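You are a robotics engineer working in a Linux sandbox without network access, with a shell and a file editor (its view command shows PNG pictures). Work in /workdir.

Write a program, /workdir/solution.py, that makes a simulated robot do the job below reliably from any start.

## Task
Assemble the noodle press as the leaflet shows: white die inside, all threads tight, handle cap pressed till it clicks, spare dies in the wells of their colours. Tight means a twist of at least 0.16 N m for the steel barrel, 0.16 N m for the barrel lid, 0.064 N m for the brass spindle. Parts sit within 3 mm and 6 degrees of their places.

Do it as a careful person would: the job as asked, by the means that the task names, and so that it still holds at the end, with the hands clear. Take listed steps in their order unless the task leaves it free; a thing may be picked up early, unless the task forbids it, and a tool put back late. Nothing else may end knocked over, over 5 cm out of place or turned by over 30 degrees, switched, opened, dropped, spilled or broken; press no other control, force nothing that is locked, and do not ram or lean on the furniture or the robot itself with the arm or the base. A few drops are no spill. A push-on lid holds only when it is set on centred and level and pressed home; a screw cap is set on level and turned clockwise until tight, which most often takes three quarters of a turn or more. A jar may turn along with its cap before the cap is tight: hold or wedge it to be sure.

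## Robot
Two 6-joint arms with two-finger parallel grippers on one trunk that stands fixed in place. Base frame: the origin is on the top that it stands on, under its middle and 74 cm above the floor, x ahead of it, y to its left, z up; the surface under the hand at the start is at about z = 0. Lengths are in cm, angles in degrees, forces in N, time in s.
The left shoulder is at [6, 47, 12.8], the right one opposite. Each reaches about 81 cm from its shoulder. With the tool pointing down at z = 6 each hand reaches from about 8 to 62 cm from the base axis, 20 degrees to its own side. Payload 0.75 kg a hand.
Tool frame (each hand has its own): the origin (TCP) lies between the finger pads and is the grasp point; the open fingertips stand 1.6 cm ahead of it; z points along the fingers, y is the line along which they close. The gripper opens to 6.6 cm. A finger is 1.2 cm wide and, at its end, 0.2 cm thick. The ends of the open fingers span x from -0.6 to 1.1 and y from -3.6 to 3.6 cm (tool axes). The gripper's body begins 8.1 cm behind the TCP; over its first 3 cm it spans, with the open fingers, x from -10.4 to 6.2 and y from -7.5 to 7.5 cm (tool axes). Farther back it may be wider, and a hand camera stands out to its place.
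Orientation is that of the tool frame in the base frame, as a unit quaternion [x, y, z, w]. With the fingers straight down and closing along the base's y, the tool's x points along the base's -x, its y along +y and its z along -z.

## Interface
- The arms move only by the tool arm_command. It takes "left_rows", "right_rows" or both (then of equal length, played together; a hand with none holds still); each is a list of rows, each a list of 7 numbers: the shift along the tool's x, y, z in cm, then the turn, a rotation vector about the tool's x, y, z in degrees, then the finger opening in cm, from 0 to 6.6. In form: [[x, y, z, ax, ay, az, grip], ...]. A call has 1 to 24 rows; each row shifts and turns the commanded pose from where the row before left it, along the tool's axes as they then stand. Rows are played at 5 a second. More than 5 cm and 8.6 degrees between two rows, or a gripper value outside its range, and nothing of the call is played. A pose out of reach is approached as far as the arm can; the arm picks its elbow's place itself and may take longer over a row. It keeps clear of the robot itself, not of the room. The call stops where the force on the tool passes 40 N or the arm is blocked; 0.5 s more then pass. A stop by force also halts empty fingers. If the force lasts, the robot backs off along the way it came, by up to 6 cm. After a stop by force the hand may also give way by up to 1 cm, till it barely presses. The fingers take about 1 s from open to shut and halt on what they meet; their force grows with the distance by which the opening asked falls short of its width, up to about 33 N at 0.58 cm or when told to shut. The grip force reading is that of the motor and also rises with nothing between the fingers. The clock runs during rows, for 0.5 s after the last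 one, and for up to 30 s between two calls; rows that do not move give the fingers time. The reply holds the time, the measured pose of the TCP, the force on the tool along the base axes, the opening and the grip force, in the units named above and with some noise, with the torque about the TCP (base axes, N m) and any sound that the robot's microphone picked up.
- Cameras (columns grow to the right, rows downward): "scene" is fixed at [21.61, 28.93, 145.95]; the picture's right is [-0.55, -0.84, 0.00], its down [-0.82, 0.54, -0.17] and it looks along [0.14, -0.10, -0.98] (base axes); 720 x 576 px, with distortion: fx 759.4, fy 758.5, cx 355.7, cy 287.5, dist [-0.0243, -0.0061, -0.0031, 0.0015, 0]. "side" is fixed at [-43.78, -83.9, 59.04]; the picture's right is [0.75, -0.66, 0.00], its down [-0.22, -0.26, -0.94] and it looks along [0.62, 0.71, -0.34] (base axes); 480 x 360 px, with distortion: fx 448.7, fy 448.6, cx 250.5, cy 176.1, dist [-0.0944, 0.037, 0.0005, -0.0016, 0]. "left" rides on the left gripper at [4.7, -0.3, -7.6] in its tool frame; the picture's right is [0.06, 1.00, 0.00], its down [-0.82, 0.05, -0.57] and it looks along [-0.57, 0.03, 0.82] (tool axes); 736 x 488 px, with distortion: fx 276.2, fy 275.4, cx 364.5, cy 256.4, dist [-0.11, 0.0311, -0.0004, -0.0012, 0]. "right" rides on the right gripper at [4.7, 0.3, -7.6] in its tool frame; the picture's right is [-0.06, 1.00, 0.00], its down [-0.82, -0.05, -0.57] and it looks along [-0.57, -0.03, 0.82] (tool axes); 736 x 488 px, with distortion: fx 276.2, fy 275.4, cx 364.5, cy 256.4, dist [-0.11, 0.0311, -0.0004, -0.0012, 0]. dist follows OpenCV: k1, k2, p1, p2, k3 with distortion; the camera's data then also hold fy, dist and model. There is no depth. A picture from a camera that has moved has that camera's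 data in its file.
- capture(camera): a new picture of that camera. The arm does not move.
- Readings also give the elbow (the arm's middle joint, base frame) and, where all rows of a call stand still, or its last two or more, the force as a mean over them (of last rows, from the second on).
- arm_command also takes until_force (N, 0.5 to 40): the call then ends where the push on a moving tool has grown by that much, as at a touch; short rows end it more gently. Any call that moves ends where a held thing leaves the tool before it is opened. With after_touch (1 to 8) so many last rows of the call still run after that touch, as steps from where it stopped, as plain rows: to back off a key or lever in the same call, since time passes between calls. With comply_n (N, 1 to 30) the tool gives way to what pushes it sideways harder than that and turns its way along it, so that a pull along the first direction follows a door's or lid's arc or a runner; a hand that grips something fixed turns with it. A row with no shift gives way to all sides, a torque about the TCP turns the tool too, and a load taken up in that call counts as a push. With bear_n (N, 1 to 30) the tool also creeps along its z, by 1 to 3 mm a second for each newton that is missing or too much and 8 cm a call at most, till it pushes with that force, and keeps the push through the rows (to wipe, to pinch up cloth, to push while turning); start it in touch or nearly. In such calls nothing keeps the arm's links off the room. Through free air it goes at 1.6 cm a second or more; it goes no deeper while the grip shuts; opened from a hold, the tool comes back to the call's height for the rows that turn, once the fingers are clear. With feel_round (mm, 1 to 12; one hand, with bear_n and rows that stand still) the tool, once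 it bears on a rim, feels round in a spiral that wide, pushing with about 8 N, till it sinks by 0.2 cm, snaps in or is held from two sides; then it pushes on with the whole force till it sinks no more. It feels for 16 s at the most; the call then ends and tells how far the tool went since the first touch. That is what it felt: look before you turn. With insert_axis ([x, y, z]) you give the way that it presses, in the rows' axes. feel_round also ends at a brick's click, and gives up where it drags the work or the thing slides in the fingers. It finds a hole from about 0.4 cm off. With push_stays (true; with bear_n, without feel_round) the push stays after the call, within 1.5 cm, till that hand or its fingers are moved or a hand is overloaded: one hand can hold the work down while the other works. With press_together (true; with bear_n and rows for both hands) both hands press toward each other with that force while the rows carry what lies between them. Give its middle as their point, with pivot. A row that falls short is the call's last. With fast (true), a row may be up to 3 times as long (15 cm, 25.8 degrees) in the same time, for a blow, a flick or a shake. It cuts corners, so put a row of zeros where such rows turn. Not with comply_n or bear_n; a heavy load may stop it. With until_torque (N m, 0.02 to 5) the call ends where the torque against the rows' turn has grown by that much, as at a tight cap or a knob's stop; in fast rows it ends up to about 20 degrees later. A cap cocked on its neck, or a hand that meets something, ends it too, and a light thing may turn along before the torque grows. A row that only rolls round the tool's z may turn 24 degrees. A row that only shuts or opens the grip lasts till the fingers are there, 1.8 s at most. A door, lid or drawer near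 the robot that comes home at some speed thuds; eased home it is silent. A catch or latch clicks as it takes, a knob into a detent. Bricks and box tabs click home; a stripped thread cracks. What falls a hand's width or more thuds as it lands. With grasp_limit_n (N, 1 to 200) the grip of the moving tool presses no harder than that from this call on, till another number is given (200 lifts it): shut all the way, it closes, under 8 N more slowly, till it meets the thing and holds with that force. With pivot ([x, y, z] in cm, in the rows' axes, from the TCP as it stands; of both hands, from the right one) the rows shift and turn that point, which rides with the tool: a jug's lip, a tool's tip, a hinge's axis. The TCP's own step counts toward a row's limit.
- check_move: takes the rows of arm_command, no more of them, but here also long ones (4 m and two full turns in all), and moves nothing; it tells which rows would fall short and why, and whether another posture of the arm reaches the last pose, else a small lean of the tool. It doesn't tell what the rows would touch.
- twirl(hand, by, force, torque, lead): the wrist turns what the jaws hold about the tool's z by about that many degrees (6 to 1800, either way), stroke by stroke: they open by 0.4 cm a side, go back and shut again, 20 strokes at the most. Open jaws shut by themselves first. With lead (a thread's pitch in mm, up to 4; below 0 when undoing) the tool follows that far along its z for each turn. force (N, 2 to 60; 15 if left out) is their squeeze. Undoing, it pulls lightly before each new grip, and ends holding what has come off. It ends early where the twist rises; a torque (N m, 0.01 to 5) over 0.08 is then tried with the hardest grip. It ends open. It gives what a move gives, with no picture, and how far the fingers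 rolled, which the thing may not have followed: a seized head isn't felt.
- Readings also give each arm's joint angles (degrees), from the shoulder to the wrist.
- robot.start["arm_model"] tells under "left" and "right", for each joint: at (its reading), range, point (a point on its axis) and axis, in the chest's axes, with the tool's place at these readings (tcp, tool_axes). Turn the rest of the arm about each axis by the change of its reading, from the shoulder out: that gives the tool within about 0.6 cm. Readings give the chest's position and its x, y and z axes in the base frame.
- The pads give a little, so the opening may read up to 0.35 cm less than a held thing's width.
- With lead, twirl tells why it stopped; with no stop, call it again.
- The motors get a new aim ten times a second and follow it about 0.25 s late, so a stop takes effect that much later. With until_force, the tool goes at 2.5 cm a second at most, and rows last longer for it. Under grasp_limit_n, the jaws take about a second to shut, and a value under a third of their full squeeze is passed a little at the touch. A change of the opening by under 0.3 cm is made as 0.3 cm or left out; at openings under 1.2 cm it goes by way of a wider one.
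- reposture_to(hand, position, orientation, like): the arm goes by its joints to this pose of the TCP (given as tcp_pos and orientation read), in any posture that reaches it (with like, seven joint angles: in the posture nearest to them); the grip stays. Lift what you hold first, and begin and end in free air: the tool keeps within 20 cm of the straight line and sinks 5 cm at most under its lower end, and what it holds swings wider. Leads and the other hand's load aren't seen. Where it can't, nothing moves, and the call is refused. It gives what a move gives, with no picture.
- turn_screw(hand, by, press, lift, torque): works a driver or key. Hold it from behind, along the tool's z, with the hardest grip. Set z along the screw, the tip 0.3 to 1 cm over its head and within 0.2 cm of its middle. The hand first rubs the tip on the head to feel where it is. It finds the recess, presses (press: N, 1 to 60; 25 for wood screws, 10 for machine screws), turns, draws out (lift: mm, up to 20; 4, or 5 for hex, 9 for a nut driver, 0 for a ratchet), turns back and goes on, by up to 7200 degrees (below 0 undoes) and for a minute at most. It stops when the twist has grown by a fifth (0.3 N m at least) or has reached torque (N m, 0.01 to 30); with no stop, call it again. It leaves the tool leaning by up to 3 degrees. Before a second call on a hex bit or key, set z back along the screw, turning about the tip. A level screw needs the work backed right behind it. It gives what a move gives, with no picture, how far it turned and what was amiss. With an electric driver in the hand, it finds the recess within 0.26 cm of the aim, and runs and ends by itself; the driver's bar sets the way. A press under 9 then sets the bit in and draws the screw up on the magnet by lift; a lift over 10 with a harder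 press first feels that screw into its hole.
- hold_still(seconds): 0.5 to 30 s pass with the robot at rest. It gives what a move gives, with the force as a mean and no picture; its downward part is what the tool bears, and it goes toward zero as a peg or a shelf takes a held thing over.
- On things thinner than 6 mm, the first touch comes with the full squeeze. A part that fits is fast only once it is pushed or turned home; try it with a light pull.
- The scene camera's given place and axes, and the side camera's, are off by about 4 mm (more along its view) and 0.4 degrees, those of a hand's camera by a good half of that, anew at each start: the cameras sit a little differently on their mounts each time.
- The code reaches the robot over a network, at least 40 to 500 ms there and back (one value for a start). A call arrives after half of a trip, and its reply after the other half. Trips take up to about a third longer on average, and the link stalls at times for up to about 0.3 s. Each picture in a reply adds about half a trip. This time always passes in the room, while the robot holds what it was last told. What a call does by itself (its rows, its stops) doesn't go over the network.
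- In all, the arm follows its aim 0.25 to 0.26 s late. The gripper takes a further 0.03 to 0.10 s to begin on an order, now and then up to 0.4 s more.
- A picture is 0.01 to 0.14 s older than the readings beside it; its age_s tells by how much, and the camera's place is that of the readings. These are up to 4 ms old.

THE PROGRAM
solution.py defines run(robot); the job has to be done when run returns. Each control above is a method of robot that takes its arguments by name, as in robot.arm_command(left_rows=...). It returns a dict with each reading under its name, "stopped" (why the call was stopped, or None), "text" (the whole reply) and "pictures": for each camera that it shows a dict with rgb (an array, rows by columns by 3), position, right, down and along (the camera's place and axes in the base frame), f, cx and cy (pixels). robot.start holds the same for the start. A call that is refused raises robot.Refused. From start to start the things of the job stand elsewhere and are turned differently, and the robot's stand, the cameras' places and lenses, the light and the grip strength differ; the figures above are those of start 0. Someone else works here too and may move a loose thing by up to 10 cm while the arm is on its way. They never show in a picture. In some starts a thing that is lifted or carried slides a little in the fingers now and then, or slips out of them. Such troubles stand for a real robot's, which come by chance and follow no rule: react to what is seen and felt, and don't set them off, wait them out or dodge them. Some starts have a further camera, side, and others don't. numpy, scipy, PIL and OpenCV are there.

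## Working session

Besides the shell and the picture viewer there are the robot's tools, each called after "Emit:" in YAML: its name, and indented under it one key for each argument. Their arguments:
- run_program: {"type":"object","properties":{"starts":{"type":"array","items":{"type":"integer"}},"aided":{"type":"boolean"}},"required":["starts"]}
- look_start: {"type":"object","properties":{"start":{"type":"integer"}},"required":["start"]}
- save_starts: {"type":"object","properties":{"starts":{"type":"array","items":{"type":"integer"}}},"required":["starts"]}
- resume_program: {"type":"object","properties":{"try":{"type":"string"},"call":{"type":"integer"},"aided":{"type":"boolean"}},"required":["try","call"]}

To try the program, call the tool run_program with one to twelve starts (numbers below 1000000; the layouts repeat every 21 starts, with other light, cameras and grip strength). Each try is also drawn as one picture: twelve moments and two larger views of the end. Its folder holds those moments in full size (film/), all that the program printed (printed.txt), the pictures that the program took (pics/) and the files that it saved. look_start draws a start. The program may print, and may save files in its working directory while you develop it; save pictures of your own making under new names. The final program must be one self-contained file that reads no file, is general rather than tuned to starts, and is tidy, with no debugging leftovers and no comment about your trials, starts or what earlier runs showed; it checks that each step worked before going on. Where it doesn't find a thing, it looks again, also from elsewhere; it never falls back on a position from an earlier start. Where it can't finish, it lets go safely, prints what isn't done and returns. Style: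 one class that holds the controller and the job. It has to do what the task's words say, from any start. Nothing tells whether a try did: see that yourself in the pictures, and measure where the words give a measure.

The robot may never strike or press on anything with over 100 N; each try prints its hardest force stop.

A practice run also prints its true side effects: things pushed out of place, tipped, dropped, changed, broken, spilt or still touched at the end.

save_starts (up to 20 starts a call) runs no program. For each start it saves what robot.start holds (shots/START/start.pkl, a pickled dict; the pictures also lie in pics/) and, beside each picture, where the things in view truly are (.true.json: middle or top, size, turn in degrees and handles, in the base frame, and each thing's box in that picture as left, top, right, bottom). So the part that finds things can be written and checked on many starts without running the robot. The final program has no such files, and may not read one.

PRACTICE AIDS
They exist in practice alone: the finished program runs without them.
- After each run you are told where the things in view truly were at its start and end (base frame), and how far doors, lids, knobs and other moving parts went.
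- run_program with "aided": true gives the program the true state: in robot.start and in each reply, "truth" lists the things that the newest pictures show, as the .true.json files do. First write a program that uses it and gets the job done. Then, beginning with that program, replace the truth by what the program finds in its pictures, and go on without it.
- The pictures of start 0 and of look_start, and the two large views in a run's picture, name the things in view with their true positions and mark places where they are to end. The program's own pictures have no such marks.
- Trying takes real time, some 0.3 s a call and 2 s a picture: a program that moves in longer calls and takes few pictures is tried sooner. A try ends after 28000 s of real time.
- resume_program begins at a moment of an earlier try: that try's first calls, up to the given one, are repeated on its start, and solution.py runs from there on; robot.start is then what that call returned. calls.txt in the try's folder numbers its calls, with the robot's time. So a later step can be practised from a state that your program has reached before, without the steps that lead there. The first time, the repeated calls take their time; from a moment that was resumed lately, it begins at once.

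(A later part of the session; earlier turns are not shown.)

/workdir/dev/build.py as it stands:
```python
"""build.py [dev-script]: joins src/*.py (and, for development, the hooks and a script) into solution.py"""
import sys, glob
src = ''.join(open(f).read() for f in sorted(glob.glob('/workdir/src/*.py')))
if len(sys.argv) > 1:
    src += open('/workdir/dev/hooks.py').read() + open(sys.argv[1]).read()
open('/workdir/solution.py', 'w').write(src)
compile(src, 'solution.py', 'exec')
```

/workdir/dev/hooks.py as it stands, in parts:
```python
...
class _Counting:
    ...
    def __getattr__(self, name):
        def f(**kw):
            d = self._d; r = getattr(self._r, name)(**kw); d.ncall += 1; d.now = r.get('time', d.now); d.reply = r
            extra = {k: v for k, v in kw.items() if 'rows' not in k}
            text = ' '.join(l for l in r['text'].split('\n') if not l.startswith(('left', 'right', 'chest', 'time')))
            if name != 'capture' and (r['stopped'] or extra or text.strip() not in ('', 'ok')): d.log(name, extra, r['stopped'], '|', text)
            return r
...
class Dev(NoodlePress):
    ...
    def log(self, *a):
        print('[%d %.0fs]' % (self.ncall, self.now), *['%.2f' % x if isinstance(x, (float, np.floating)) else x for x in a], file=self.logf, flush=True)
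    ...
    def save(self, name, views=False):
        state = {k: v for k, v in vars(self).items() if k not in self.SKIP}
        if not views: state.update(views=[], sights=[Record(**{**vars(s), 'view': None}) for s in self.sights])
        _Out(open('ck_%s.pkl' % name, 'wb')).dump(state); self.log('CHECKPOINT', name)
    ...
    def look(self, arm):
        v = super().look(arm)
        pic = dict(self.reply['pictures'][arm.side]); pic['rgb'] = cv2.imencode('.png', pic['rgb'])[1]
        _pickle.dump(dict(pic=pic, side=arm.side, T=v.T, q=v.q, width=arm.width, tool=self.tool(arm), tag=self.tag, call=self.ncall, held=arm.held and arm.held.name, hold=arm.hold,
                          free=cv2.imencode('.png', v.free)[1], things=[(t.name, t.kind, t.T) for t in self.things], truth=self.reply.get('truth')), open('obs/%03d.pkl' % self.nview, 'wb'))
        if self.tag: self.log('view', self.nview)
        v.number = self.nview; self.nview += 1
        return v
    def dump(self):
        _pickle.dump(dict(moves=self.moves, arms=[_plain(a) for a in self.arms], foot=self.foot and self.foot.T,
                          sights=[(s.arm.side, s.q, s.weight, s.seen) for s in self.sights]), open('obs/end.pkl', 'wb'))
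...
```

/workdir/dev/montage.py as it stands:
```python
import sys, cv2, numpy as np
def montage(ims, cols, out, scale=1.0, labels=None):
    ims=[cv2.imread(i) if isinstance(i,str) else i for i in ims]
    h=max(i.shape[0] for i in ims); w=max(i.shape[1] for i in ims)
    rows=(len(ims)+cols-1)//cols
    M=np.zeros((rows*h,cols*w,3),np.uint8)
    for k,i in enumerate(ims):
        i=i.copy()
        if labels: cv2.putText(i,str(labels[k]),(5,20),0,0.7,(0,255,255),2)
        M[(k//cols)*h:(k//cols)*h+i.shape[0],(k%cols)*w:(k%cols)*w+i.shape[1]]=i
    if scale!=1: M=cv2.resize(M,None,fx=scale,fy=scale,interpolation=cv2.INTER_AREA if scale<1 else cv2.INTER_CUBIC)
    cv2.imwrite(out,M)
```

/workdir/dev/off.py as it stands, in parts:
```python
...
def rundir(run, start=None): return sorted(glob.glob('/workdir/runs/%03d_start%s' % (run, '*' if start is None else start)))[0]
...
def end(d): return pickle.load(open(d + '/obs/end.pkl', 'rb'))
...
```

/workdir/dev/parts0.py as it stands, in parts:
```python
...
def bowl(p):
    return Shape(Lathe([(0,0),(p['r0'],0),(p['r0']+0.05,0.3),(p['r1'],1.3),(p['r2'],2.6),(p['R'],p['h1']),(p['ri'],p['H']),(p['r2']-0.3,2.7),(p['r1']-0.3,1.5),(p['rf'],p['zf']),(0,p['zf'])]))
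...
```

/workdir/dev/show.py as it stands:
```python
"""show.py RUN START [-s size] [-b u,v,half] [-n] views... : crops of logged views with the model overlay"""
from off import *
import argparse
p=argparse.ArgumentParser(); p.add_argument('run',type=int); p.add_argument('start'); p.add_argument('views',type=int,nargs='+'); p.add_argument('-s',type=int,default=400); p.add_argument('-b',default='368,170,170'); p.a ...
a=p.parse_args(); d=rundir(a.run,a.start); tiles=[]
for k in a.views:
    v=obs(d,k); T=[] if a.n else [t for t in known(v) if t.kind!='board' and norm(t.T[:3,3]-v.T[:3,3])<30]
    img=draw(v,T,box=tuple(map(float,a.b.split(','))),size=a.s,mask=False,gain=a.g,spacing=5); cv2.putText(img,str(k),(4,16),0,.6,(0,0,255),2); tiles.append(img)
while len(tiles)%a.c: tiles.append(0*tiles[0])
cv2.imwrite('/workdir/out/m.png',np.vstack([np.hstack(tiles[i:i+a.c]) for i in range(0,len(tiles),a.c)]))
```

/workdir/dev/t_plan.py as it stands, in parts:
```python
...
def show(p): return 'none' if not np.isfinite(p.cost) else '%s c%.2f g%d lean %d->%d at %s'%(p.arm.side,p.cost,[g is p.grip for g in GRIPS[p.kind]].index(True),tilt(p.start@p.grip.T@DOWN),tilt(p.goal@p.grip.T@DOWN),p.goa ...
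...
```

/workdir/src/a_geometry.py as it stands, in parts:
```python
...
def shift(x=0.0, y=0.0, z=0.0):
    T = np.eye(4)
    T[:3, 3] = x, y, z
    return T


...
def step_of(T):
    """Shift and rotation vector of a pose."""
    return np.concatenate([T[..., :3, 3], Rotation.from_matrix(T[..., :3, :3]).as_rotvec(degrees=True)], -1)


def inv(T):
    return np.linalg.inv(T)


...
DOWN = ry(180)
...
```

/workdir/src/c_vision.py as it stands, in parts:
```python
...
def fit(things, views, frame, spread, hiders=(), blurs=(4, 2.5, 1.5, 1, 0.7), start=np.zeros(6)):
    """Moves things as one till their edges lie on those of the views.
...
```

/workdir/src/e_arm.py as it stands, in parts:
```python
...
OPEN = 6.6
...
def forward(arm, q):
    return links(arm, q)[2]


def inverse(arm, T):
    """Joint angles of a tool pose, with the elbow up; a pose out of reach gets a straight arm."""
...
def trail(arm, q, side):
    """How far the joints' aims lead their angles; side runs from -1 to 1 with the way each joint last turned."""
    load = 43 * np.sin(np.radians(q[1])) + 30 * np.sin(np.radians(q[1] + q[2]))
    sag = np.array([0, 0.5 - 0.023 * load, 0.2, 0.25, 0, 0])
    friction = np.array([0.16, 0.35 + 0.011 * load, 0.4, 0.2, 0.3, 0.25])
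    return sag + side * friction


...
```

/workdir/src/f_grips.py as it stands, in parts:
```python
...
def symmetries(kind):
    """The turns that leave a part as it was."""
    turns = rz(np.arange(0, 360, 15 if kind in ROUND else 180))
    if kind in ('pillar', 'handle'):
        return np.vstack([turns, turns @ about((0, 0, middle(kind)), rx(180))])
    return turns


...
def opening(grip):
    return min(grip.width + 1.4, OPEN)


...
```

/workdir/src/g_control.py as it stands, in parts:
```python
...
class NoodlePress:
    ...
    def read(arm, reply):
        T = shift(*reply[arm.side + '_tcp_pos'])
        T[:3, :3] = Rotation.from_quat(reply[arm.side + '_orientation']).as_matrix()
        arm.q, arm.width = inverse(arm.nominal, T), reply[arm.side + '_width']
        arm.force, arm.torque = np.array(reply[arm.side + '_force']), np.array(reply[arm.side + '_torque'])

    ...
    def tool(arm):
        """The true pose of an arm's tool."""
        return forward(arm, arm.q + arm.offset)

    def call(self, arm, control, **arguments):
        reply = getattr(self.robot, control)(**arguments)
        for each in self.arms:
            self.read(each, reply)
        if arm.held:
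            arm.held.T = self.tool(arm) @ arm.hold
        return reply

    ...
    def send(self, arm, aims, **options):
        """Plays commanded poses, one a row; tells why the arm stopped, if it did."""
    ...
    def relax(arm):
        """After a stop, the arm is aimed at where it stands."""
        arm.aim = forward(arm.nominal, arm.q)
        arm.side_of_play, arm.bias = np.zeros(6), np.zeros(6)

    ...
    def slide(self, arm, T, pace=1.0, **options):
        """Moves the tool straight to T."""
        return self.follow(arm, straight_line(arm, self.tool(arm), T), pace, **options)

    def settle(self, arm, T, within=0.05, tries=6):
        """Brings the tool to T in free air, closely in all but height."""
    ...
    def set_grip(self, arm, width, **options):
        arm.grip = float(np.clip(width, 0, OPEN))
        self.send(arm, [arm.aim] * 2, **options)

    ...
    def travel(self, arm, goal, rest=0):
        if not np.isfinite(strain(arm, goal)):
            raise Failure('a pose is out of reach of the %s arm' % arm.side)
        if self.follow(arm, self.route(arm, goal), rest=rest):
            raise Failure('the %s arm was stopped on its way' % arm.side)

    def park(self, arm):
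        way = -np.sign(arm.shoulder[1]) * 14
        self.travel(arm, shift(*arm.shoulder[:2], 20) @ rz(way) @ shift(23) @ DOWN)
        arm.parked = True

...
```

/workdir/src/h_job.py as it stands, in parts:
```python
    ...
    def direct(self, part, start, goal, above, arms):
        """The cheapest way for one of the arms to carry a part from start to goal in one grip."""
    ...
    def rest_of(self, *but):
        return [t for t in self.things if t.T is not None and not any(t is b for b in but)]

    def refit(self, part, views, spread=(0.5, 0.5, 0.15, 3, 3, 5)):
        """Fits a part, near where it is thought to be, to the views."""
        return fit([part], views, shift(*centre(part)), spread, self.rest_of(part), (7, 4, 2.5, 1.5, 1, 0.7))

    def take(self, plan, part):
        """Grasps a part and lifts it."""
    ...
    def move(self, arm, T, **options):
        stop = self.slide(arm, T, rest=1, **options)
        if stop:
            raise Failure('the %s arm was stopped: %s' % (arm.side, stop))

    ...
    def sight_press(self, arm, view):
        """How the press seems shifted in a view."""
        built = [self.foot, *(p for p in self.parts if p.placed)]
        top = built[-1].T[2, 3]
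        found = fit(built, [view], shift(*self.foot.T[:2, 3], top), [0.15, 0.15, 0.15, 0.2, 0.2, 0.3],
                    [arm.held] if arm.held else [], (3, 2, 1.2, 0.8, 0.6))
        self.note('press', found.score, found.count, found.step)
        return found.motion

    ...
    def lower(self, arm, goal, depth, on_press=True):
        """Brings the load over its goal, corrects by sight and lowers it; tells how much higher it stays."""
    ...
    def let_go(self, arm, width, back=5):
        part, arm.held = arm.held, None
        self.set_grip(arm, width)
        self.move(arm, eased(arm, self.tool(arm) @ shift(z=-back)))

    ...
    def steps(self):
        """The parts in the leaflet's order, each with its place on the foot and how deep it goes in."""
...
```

View /workdir/out/m.png

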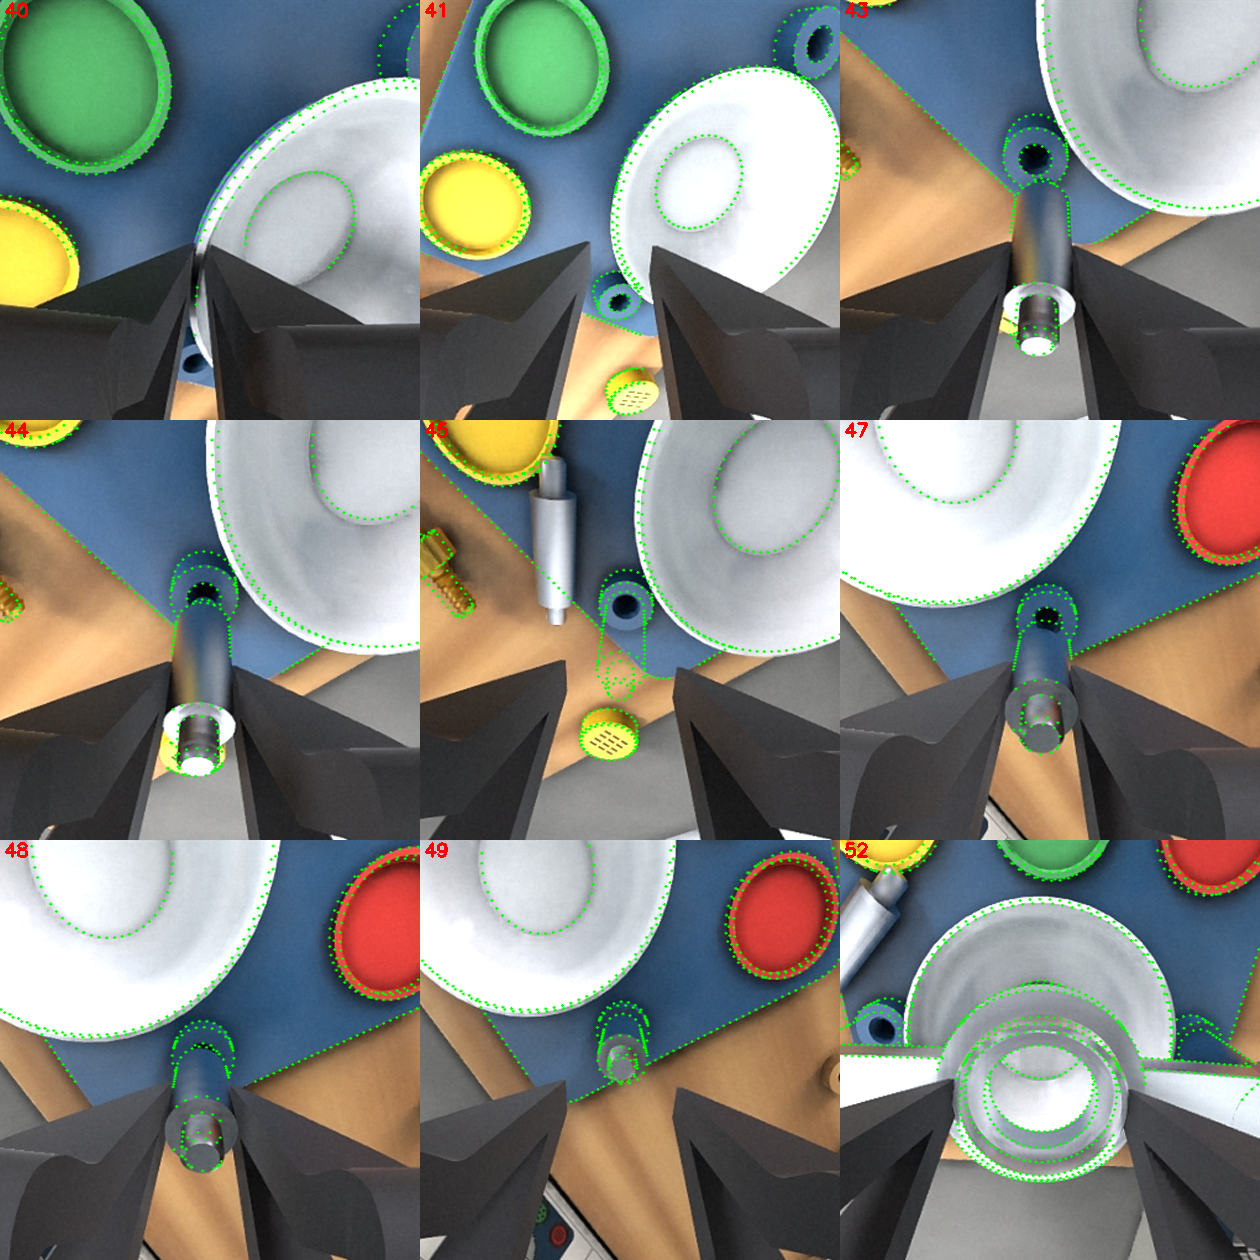

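```bash
cd /workdir
python3 - <<'E'
p='/workdir/src/h_job.py'; s=open(p).read()
s=s.replace('''        built = [self.foot, *(p for p in self.parts if p.placed)]
        top = built[-1].T[2, 3]
        found = fit(built, [view], shift(*self.foot.T[:2, 3], top), [0.15, 0.15, 0.15, 0.2, 0.2, 0.3],
                    [arm.held] if arm.held else [], (3, 2, 1.2, 0.8, 0.6))''','''        found = fit([self.foot], [view], self.foot.T, [0.06, 0.06, 0.06, 1e-3, 1e-3, 0.1], self.rest_of(self.foot, self.board),
                    (2, 1.2, 0.8, 0.6))''')
open(p,'w').write(s)
p='/workdir/dev/hooks.py'; s=open(p).read()
s=s.replace("text.strip() not in ('', 'ok')","not text.strip().startswith('All ')and text.strip() not in ('', 'ok')")
s+='''    def truth(self, name):
        for t in (self.reply.get('truth') or {}).get('things', []) if isinstance(self.reply.get('truth'), dict) else (self.reply.get('truth') or []):
            if name.split()[-1] in t['name'] and name.split()[0] in t['name']: self.log('truth', t['name'], t['centre'], t['yaw'], t['tilt'])
    def feel(self, arm, most, step=0.25):
        T0 = self.tool(arm)
        for k in range(1, int(most / step) + 1):
            T = shift(z=-k * step) @ T0; self.slide(arm, T, rest=1, free=False); lag = (self.tool(arm) - T)[2, 3]
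            if lag > 0.2: break
        self.log('felt', k, lag, step_of(inv(self.foot.T) @ (arm.held.T if arm.held else self.tool(arm))), arm.force, arm.width)
'''
open(p,'w').write(s)
E
grep "arm_command {} None" runs/011_start9/log.txt | cut -d'|' -f2 | sort | uniq -c | head -5
cat > dev/x2.py <<'E'
def run(robot):
    d = Dev(robot, '/workdir/runs/010_start9/ck_stock2.pkl'); d.tag = 'job'
    try:
        for k, (part, place, depth) in enumerate(d.steps()[:6]):
            d.log('=====', part.name)
            goal = d.foot.T @ place
            plan = d.direct(part, part.T, goal, depth + 1.2, d.arms); arm = plan.arm
            d.take(plan, part)
            if part.kind == 'barrel':
                d.lower(arm, shift(z=1.2) @ plan.goal, depth - 1); d.feel(arm, 2); d.look(arm); d.truth(part.name); d.save('barrel_on')
                r = d.call(arm, 'twirl', hand=arm.side, by=720, force=20, torque=0.22, lead=2); d.log(step_of(inv(d.foot.T) @ d.tool(arm)), arm.width, arm.torque)
                d.relax(arm); d.look(arm); d.truth(part.name); arm.grip = OPEN
            else:
                goal = d.lower(arm, plan.goal, depth); d.look(arm); d.truth(part.name)
            d.let_go(arm, opening(plan.grip))
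            part.T = plan.goal; v = d.look(arm); f = d.refit(part, [v], (.3, .3, .4, 3, 3, 3)); d.log('after', f.score, f.count, f.step); d.truth(part.name)
            part.placed = True; d.save('s%d' % k)
        d.park(d.left)
    except Exception: d.log(_tb.format_exc()); print('FAILED')
    finally:
        d.dump(); print('real %.0f robot %.0f calls %d' % (_time.time() - d.t0, d.now, d.ncall))
E
python3 dev/build.py dev/x2.py
```

```text
(no output)
```

Emit:
resume_program:
  try: "010_start9"
  call: 90
  aided: true

```text
start 9: the program ran to its end; ended at 443 s after 126 calls; force stops 0; side effects: none; picture: runs/012_start9/film.png
truly, at the start (base frame, cm): noodle bowl middle [40.6, 27.3, 3.3], turned 174.0 degrees; steel pillar middle [31.5, 24.8, 4.7], turned -90.0 degrees; steel pillar middle [48.5, 40.6, 4.7], turned -15.0 degrees; press bridge middle [36.7, 44.1, 2.1], turned 52.0 degrees; white noodle die middle [16.8, 36.2, 1.7], turned 122.0 degrees; red noodle die middle [23.0, 10.3, 2.0], turned -58.0 degrees; green noodle die middle [30.6, -15.8, 2.0], turned 24.0 degrees; yellow noodle die middle [49.8, -7.0, 2.0], turned -173.0 degrees; orange piston middle [25.9, 31.3, 3.1], turned -89.0 degrees; cross handle middle [26.3, -23.0, 1.8], turned -167.0 degrees; steel barrel middle [19.5, 23.0, 4.1], turned 172.0 degrees; barrel lid middle [22.5, 2.7, 2.4], turned 83.0 degrees; brass spindle middle [34.5, -5.2, 2.5], turned -7.0 degrees; handle cap middle [36.6, -24.0, 2.0], turned -180.0 degrees; pastry board middle [34.5, 8.8, 1.7], turned -90.0 degrees; press foot middle [39.1, 8.8, 2.6], turned -90.0 degrees
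truly, at the end (base frame, cm): noodle bowl middle [42.0, 8.8, 4.7], turned 96.0 degrees; steel pillar middle [42.0, 16.4, 6.2], turned -42.0 degrees; steel pillar middle [42.1, 1.2, 6.2], turned 32.0 degrees; press bridge middle [42.0, 8.9, 9.3], turned 90.0 degrees; white noodle die middle [41.9, 8.8, 10.5], turned 2.0 degrees; red noodle die middle [23.0, 10.3, 2.0], turned -58.0 degrees; green noodle die middle [30.6, -15.8, 2.0], turned 24.0 degrees; yellow noodle die middle [49.8, -7.0, 2.0], turned -173.0 degrees; orange piston middle [25.9, 31.3, 3.1], turned -89.0 degrees; cross handle middle [26.3, -23.0, 1.8], turned -167.0 degrees; steel barrel middle [42.0, 8.9, 12.8], turned 149.0 degrees; barrel lid middle [22.5, 2.7, 2.4], turned 83.0 degrees; brass spindle middle [34.6, -4.9, 2.5], turned 73.0 degrees; handle cap middle [36.6, -24.0, 2.0], turned -180.0 degrees; yellow t-shirt middle [31.6, -41.2, 1.2], its own corners (two of the hem, then the upper outer ends) [[19.1, -34.1, 0.2], [20.4, -33.8, 1.2], [29.2, -42.2, 1.6], [29.7, -43.8, 0.5]], the middle of its top edge [21.8, -48.3, 0.9], 25% lying open; noodle press leaflet middle [61.9, 38.8, 13.3], turned -90.0 degrees
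real 388 robot 443 calls 216
```

```bash
cd /workdir && grep -v "arm_command {} None" runs/012_start9/log.txt | cut -c1-400
```

```text
[90 197s] ===== bowl
[92 201s] view 38
[92 201s] take bowl 0.80 223 [-0.09 -0.29  0.16  0.97  0.72 -0.03]
[96 206s] at [ 0.01 -0.05 -0.11  0.2   0.1   0.04]
[97 208s] width 0.27 0.40 [-0.02 -0.06  0.03 -0.03  0.13 -0.43]
[98 210s] width 0.27
[100 214s] view 39
[100 214s] load 0.78 174 [-0.19 -0.1   0.25 -0.94  1.53  1.19]
[100 214s] press 0.72 379 [-0.03  0.03  0.   -0.   -0.    0.  ]
[103 217s] over [-0.01  0.02  0.49  0.1   0.09  0.1 ] [ 2.9 -4.7 -1.8]
[104 217s] view 40
[105 219s] down [ 0.    0.16  0.21  0.09  0.31 -0.2 ] [-0.9  0.8  4.1]
[106 219s] view 41
[106 219s] truth noodle bowl [42.0, 8.8, 4.7] 96.00 1
[109 223s] view 42
[109 223s] after 0.78 227 [-0.23 -0.    0.36  0.24  0.32  0.  ]
[109 223s] truth noodle bowl [42.0, 8.8, 4.7] 96.00 0
[109 223s] CHECKPOINT s0
[109 223s] ===== pillar
[111 228s] view 43
[111 228s] take pillar 0.79 97 [ 0.01 -0.05 -0.03 -1.61  0.13  0.  ]
[117 236s] at [-0.13  0.06 -0.1  -0.07 -0.25  0.18]
[118 237s] width 1.69 1.80 [-0.15  0.02  0.01 -0.07 -0.41  0.18]
[119 239s] width 1.69
[121 244s] view 44
[121 244s] load 0.70 94 [-0.03  0.09 -0.01  0.51 -0.27  0.21]
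[121 244s] press 0.81 131 [-0.03  0.05  0.    0.   -0.   -0.05]
[128 252s] over [-0.06  0.03  1.46  0.19  0.09 -0.  ] [ 1.8 -2.2 -1.8]
[129 252s] view 45
[130 255s] down [ 0.18 -0.02  0.09 -0.11 -0.51  0.12] [ 1.2 -1.   0.4]
[131 255s] view 46
[131 255s] truth steel pillar [31.5, 24.8, 4.7] -90.00 0
[131 255s] truth steel pillar [42.1, 1.1, 6.3] 34.00 1
[134 259s] view 47
[134 259s] after 0.72 86 [-0.07  0.03 -0.13  0.77  0.96  0.01]
[134 259s] truth steel pillar [31.5, 24.8, 4.7] -90.00 0
[134 259s] truth steel pillar [42.0, 1.2, 6.2] 34.00 0
[134 259s] CHECKPOINT s1
[134 259s] ===== pillar
[136 262s] view 48
[136 262s] take pillar 0.68 98 [-0.11 -0.04 -0.05 -0.39  2.35  0.02]
[138 266s] at [-0.06  0.01  0.01 -0.06  0.11 -0.51]
[139 268s] width 1.67 1.80 [-0.01 -0.01  0.07  0.06  0.12 -0.62]
[140 270s] width 1.67
[142 272s] view 49
[142 272s] load 0.50 70 [-0.02  0.05 -0.12  0.43 -3.47  0.11]
[142 272s] press 0.78 306 [ 0.   -0.02 -0.02 -0.   -0.   -0.01]
[147 278s] over [-0.03  0.02  1.22  0.17  0.12  0.26] [ 3.4 -2.6 -2.8]
[148 278s] view 50
[149 281s] down [-0.06 -0.01  0.22 -0.25  0.11 -0.01] [-0.2  1.1  1.2]
[150 281s] view 51
[150 281s] truth steel pillar [42.1, 16.4, 6.4] -42.00 0
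[150 281s] truth steel pillar [42.0, 1.2, 6.2] 34.00 0
[153 284s] view 52
[153 284s] after 0.75 89 [ 0.05 -0.05 -0.13 -0.34 -0.14  0.  ]
[153 284s] truth steel pillar [42.1, 16.4, 6.2] -42.00 0
[153 284s] truth steel pillar [42.0, 1.1, 6.2] 34.00 0
[153 284s] CHECKPOINT s2
[153 284s] ===== bridge
[155 288s] view 53
[155 288s] take bridge 0.79 643 [-0.    0.    0.05  0.44  0.26  0.12]
[157 292s] at [-0.04 -0.04 -0.08 -0.04 -0.41  0.19]
[158 294s] width 4.99 4.90 [-0.   -0.1   0.04 -0.06 -0.05  0.19]
[159 296s] width 4.99
[161 302s] view 54
[161 302s] load 0.73 695 [ 0.   -0.03  0.01  0.03 -0.33  0.2 ]
[161 302s] press 0.70 258 [-0.01  0.01 -0.03 -0.    0.    0.02]
[164 306s] over [-0.01  0.    1.29 -0.15  0.05 -0.17] [ 1.7 -2.1 -2.5]
[165 306s] view 55
[166 308s] down [-0.01  0.03 -0.04 -0.04 -0.07  0.24] [ 1.4 -1.6  1.2]
[167 308s] view 56
[167 308s] truth press bridge [42.1, 8.8, 9.3] 90.00 0
[170 312s] view 57
[170 312s] after 0.76 611 [ 0.02  0.01 -0.12  0.03  0.25  0.26]
[170 312s] truth press bridge [42.0, 8.8, 9.3] 90.00 0
[170 312s] CHECKPOINT s3
[170 312s] ===== white die
[172 316s] view 58
[172 316s] take white die 0.79 113 [-0.07  0.    0.11 -0.42  0.94 -0.53]
[176 322s] at [-0.05 -0.1  -0.12  0.13  0.12  0.15]
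[177 324s] width 4.03 4.20 [-0.06 -0.05 -0.08  0.14  0.15 -0.09]
[178 325s] width 4.03
[180 331s] view 59
[180 331s] load 0.73 120 [-0.03  0.    0.16 -0.19  0.13 -0.1 ]
[180 331s] press 0.80 313 [ 0.01 -0.03 -0.02  0.   -0.   -0.04]
[182 333s] over [-0.03 -0.01  1.14 -0.27 -0.08 -0.34] [ 1.5 -0.2  0.4]
[183 333s] view 60
[184 336s] down [ 0.11  0.08  0.02  0.25  0.31 -0.23] [-0.3 -1.1  0.8]
[185 336s] view 61
[185 336s] truth white noodle die [42.0, 8.8, 10.4] 5.00 1
[188 339s] view 62
[188 339s] after 0.83 124 [-0.19 -0.14  0.36  0.06 -1.75 -0.  ]
[188 339s] truth white noodle die [42.0, 8.8, 10.3] 5.00 0
[188 339s] CHECKPOINT s4
[188 339s] ===== barrel
[190 343s] view 63
[190 343s] take barrel 0.80 288 [ 0.08  0.04  0.23  0.68 -1.13  0.02]
[193 348s] at [ 0.04  0.03 -0.09 -0.35  0.3  -0.07]
[194 349s] width 4.91 4.82 [ 0.03  0.02 -0.04 -0.35  0.3  -0.07]
[195 351s] width 4.91
[198 359s] view 64
[198 359s] load 0.70 318 [ 0.05  0.09 -0.04 -0.46 -2.44  0.12]
[198 359s] press 0.77 278 [-0.02  0.02 -0.03  0.    0.    0.02]
[204 366s] over [-0.01  0.03  1.18 -0.03  0.02  0.01] [-4.   3.7 -3.3]
[205 366s] view 65
[206 368s] down [ 0.14  0.02 -0.26  0.09 -0.1   0.19] [ 5.7 -5.1 -0.2]
[208 370s] felt 2 0.28 [ 0.19  0.05  9.06 -0.04 -0.44  0.09] [ 2.8 -3.3  3.9] 4.91
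[209 370s] view 66
[209 370s] truth steel barrel [42.3, 8.8, 13.1] -12.00 2
[209 370s] truth barrel lid [22.5, 2.7, 2.4] 83.00 0
[209 370s] CHECKPOINT barrel_on
[210 432s] twirl {'hand': 'left', 'by': 720, 'force': 20, 'torque': 0.22, 'lead': 2} None | fingers rolled: 203.0 strokes: 5
[210 432s] [   0.16   -0.19   11.05 -169.73   59.22    5.36] 6.61 [0.05 0.05 0.02]
[211 432s] view 67
[211 432s] truth steel barrel [42.0, 8.9, 12.8] 149.00 0
[211 432s] truth barrel lid [22.5, 2.7, 2.4] 83.00 0
[214 436s] view 68
[214 436s] after 0.79 262 [ 0.15  0.02  0.5  -0.51 -0.62 -0.  ]
[214 436s] truth steel barrel [42.0, 8.9, 12.8] 149.00 0
[214 436s] truth barrel lid [22.5, 2.7, 2.4] 83.00 0
[214 436s] CHECKPOINT s5
```

```bash
cd /workdir && python3 dev/show.py 12 9 57 59 61 62 63 64 66 67 68 -s 420 -g 1.0
```

```text
(no output)
```

View /workdir/out/m.png

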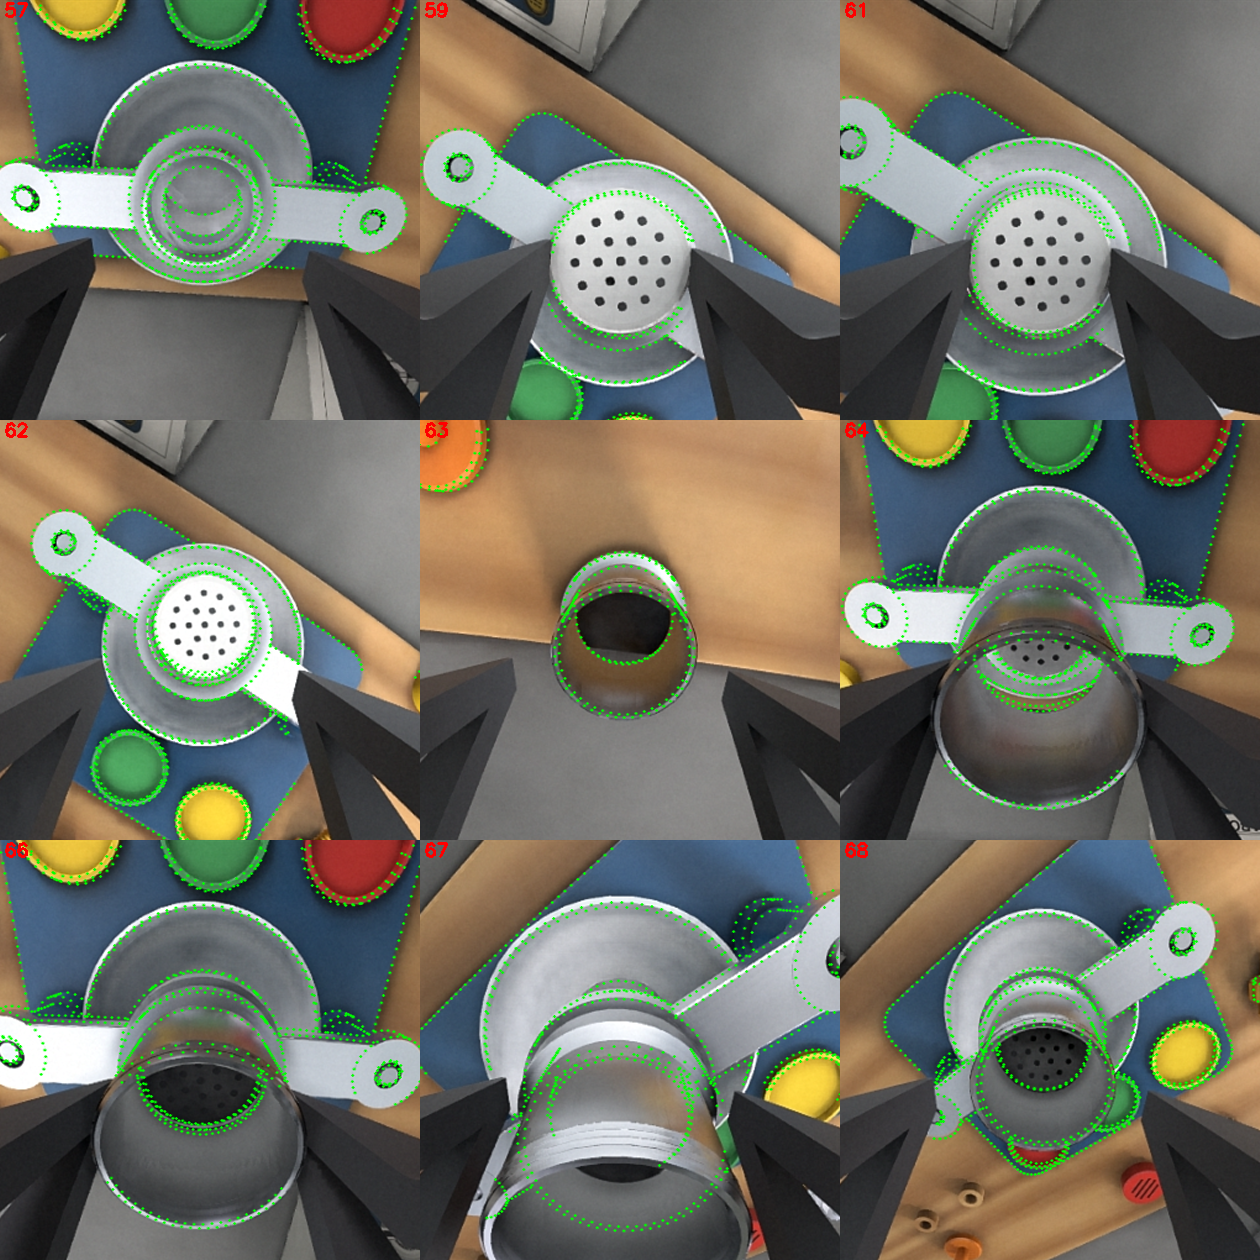

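```bash
cd /workdir && cat > dev/t_moves.py <<'E'
from off import *
E=end(rundir(int(sys.argv[1]),sys.argv[2])); a,b=int(sys.argv[3]),int(sys.argv[4]); arms={x.side:x for x in E['arms']}
for m in E['moves']:
    if a<=m['call']<=b:
        arm=arms[m['side']]; e=(forward(arm,m['q'])-forward(arm,m['goal']))[:3,3]
        f=lambda v:' '.join('%5.2f'%x for x in np.clip(v,-9.99,9.99))
        print(m['call'],'want',f(m['goal']-m['start']),'| err',f(m['q']-m['goal']),'| lag',f(m['aim']-m['q']),'| xyz',f(e))
print(m['q'])
E
python3 dev/t_moves.py 12 9 111 130;python3 dev/t_moves.py 12 9 197 208
```

```text
112 want -0.31  2.25  2.46 -1.72 -4.35  1.36 | err -0.15 -0.39  0.27  0.17 -0.10 -0.09 | lag -0.11  0.50 -0.01  0.19 -0.31  0.01 | xyz -0.10 -0.05  0.14
113 want  0.15  0.29 -0.41 -0.14  0.33  0.02 | err -0.19 -0.05 -0.01  0.23  0.15 -0.10 | lag  0.25  0.47 -0.75 -0.00  0.12  0.10 | xyz -0.07 -0.07  0.02
114 want  0.19  0.03 -0.02 -0.22 -0.12  0.09 | err  0.29  0.12 -0.20 -0.41  0.13  0.38 | lag  0.04  0.34 -0.55  0.45 -0.28 -0.30 | xyz  0.10  0.09  0.05
115 want -0.29 -0.15  0.15  0.42 -0.06 -0.40 | err  0.14  0.15 -0.15  0.12  0.01 -0.53 | lag -0.36 -0.89  0.07  0.66 -0.40 -0.19 | xyz  0.08  0.14 -0.05
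116 want -0.14 -0.12  0.20 -0.12 -0.09  0.55 | err -0.06 -0.00  0.30  0.17 -0.28  0.32 | lag -0.27 -1.52  0.04  0.30 -0.28 -0.12 | xyz -0.07  0.02 -0.16
117 want -0.66  1.59  1.61 -0.64 -3.26  0.11 | err -0.02 -0.04 -0.18 -0.25  0.17  0.20 | lag -0.26  0.28  0.27  0.40 -0.51 -0.26 | xyz  0.05 -0.10  0.14
119 want -0.00 -2.28 -2.74  0.61  4.78 -1.62 | err  0.01  0.23  0.13 -0.24  0.31 -0.04 | lag -0.29 -1.75 -0.83  0.79 -0.04 -0.51 | xyz -0.18 -0.08 -0.21
120 want -9.99  9.99 -9.99  9.99 -1.28 -9.99 | err -0.17 -0.10 -0.45  0.79 -0.13 -0.36 | lag -0.11 -0.01  0.44 -0.05 -0.46 -0.15 | xyz  0.19 -0.13  0.40
122 want -0.13  0.58  1.12 -0.17 -0.69 -0.26 | err -0.16  0.04 -0.26  0.16  0.03 -0.38 | lag  0.02 -0.07  0.62 -0.33 -0.51  0.15 | xyz -0.03 -0.14  0.12
123 want  0.16 -0.07  0.09 -0.17  0.18  0.39 | err -0.10  0.10 -0.07 -0.04  0.24  0.05 | lag  0.29 -0.79  0.63 -0.38 -0.29  0.53 | xyz -0.12 -0.02 -0.08
124 want  0.10 -0.07  0.18  0.04 -0.37 -0.05 | err  0.28  0.03  0.01 -0.51  0.14  0.44 | lag  0.10 -1.44  0.61  0.19 -0.84 -0.01 | xyz  0.06  0.12 -0.05
125 want -0.28 -0.01  0.06  0.51 -0.23 -0.44 | err  0.03  0.03 -0.11  0.18 -0.08  0.06 | lag -0.19 -1.55  0.72  0.24 -0.72 -0.37 | xyz  0.11 -0.00  0.04
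126 want -0.03 -0.05  0.05 -0.18  0.15 -0.05 | err -0.07  0.06  0.10  0.09  0.00 -0.43 | lag -0.11 -2.00  0.60 -0.10 -0.36  0.07 | xyz -0.06  0.01 -0.12
127 want  0.07 -0.02  0.06 -0.08 -0.20  0.42 | err -0.03  0.03  0.00 -0.30  0.11  0.34 | lag -0.00 -2.20  0.61  0.11 -0.85  0.15 | xyz -0.12 -0.04 -0.04
128 want  0.03 -0.01  0.06  0.30 -0.18 -0.34 | err -0.06 -0.07  0.00  0.19  0.18 -0.07 | lag  0.08 -2.24  0.61  0.25 -1.01 -0.21 | xyz -0.03  0.05  0.05
130 want  0.07  0.69  1.77 -0.17 -2.54  0.01 | err  0.01 -0.16  0.01  0.01 -0.36 -0.14 | lag  0.16 -0.04  0.61  0.01 -0.61 -0.06 | xyz  0.08 -0.10  0.20
[-11.33 -11.67 107.6   -2.16  83.4    6.51]
197 want  9.99  9.99 -9.99 -1.68  9.99 -9.99 | err  0.15 -0.18 -0.23 -0.49  0.27  0.03 | lag  0.21  0.11 -0.20  0.01 -0.14  0.21 | xyz -0.05  0.01  0.29
199 want  0.64  1.72 -0.75 -1.64  0.64  0.41 | err  0.00  0.32 -0.73  0.05  0.49  0.44 | lag  0.24 -0.26  0.49 -0.14 -0.57  0.27 | xyz  0.06 -0.02  0.08
200 want -0.00 -0.29  0.52 -0.05 -0.31 -0.45 | err  0.02  0.39  0.27 -0.11 -0.27 -0.09 | lag  0.21 -2.67  0.88 -0.02 -0.80 -0.05 | xyz  0.02 -0.04 -0.50
201 want -0.02 -0.43 -0.05  0.11  0.09  0.10 | err  0.08  0.07  0.11  0.13 -0.19 -0.12 | lag  0.11 -2.65  0.64  0.01 -0.45  0.26 | xyz  0.12  0.06 -0.12
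202 want -0.08 -0.11  0.21 -0.13 -0.08  0.13 | err -0.07 -0.07 -0.03 -0.03  0.09  0.15 | lag  0.08 -2.56  0.87 -0.12 -0.77  0.36 | xyz -0.07 -0.03  0.08
203 want  0.07  0.10 -0.18  0.03  0.09 -0.16 | err -0.04 -0.10  0.14 -0.03 -0.05 -0.04 | lag  0.21 -1.60  0.11 -0.04 -0.48  0.11 | xyz -0.05 -0.01  0.02
204 want  0.04  0.11 -0.20  0.03  0.10  0.04 | err  0.04 -0.02 -0.34 -0.03  0.36  0.01 | lag  0.21 -0.64  0.29  0.04 -0.60  0.18 | xyz -0.01  0.04  0.20
206 want -0.05 -0.29  3.03  0.04 -2.65  0.10 | err  0.06  0.21 -0.07  0.13 -0.15 -0.11 | lag  0.08 -2.69  1.09 -0.03 -0.86  0.50 | xyz  0.14  0.01 -0.16
207 want -0.00 -0.06  0.58  0.00 -0.52  0.02 | err -0.02 -0.15  0.18 -0.00 -0.19  0.11 | lag  0.17 -2.34  0.84  0.11 -0.82  0.32 | xyz -0.01 -0.02  0.04
208 want  0.02  0.09  0.39  0.00 -0.32 -0.09 | err -0.01 -0.25 -0.09  0.16  0.02  0.12 | lag  0.19 -1.41  1.11 -0.05 -1.04  0.12 | xyz  0.04  0.02  0.28
[-11.33 -11.67 107.6   -2.16  83.4    6.51]
```

```bash
cd /workdir
cat > dev/x3.py <<'E'
def run(robot):
    d = Dev(robot, '/workdir/runs/012_start9/ck_s5.pkl'); d.tag = 'job'; arm = d.left; rec = []; tw = []
    try:
        part = d.part('barrel'); part.T = d.foot.T @ shift(0, 0.05, 8.7)
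        d.move(arm, shift(z=1.5) @ d.tool(arm))
        q0 = arm.q + trail(arm, arm.q, 0) + arm.bias; sg = np.array([1, -1, 1, 1, -1, 1])
        for amp in (0, .15, -.15, .4, -.4, 1, -1, 2.2, -2.2, 0):
            a = q0 + amp * sg; t0 = d.now
            d.send(arm, [forward(arm.nominal, a)]); rec.append((t0, d.now, a, arm.q))
            for w in (0.5, 1, 2, 4):
                d.call(arm, 'hold_still', seconds=w); rec.append((t0, d.now, a, arm.q))
        arm.side_of_play[:] = 0
        tools = part.T @ symmetries('barrel') @ shift(z=4.3) @ DOWN @ shift(z=-0.3)
        q = inverse(arm, tools); T = tools[np.abs(q[:, 5] + 120).argmin()]
        arm.grip = OPEN; d.travel(arm, shift(z=4) @ T, rest=1); d.move(arm, T); d.settle(arm, T, 0.08); d.set_grip(arm, 0)
        a = inverse(arm.nominal, arm.aim); t0 = arm.torque[2]; high = 0
        for k in range(110):
            step = 6 if abs(arm.torque[2]) < 0.07 and not high else 1.5
            a[5] += step
            if a[5] > 165: break
            stop = d.send(arm, [forward(arm.nominal, a)] * 3); high = high or abs(arm.torque[2]) > 0.09
            d.log('tw %.1f q %.2f lag %.2f z %.2f' % (a[5], arm.q[5], a[5] - arm.q[5], d.tool(arm)[2, 3]), arm.torque, arm.width)
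            if k % 10 == 9: d.look(arm); d.truth('steel barrel')
            if stop or abs(arm.torque[2]) > 1.5: break
        d.look(arm); d.truth('steel barrel')
    except Exception: d.log(_tb.format_exc()); print('FAILED')
    finally:
        _pickle.dump(rec, open('rec.pkl', 'wb'))
        d.dump(); print('real %.0f robot %.0f calls %d' % (_time.time() - d.t0, d.now, d.ncall))
E
python3 dev/build.py dev/x3.py
```

```text
(no output)
```

Emit:
resume_program:
  try: "012_start9"
  call: 214
  aided: true

```text
start 9: the program ran to its end; ended at 676 s after 159 calls; force stops 0; side effects: np barrel is still touched; picture: runs/013_start9/film.png
truly, at the start (base frame, cm): noodle bowl middle [40.6, 27.3, 3.3], turned 174.0 degrees; steel pillar middle [31.5, 24.8, 4.7], turned -90.0 degrees; steel pillar middle [48.5, 40.6, 4.7], turned -15.0 degrees; press bridge middle [36.7, 44.1, 2.1], turned 52.0 degrees; white noodle die middle [16.8, 36.2, 1.7], turned 122.0 degrees; red noodle die middle [23.0, 10.3, 2.0], turned -58.0 degrees; green noodle die middle [30.6, -15.8, 2.0], turned 24.0 degrees; yellow noodle die middle [49.8, -7.0, 2.0], turned -173.0 degrees; orange piston middle [25.9, 31.3, 3.1], turned -89.0 degrees; cross handle middle [26.3, -23.0, 1.8], turned -167.0 degrees; steel barrel middle [19.5, 23.0, 4.1], turned 172.0 degrees; barrel lid middle [22.5, 2.7, 2.4], turned 83.0 degrees; brass spindle middle [34.5, -5.2, 2.5], turned -7.0 degrees; handle cap middle [36.6, -24.0, 2.0], turned -180.0 degrees; pastry board middle [34.5, 8.8, 1.7], turned -90.0 degrees; press foot middle [39.1, 8.8, 2.6], turned -90.0 degrees
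truly, at the end (base frame, cm): noodle bowl middle [42.0, 8.8, 4.7], turned 96.0 degrees; steel pillar middle [42.6, 16.5, 6.3], turned -35.0 degrees; steel pillar middle [41.7, 1.4, 6.2], turned 34.0 degrees; press bridge middle [42.3, 9.0, 10.1], turned 82.0 degrees; white noodle die middle [42.3, 9.0, 11.1], turned -7.0 degrees; red noodle die middle [23.0, 10.3, 2.0], turned -58.0 degrees; green noodle die middle [30.6, -15.8, 2.0], turned 24.0 degrees; yellow noodle die middle [49.8, -7.0, 2.0], turned -173.0 degrees; orange piston middle [25.9, 31.3, 3.1], turned -89.0 degrees; cross handle middle [26.3, -23.0, 1.8], turned -167.0 degrees; steel barrel middle [42.3, 9.0, 13.4], turned -134.0 degrees; barrel lid middle [22.5, 2.7, 2.4], turned 83.0 degrees; brass spindle middle [34.6, -4.9, 2.5], turned 73.0 degrees; handle cap middle [36.6, -24.0, 2.0], turned -180.0 degrees; press foot middle [39.1, 8.8, 2.6], turned -90.0 degrees; pastry board middle [34.5, 8.8, 1.7], turned -90.0 degrees
real 464 robot 676 calls 373
```

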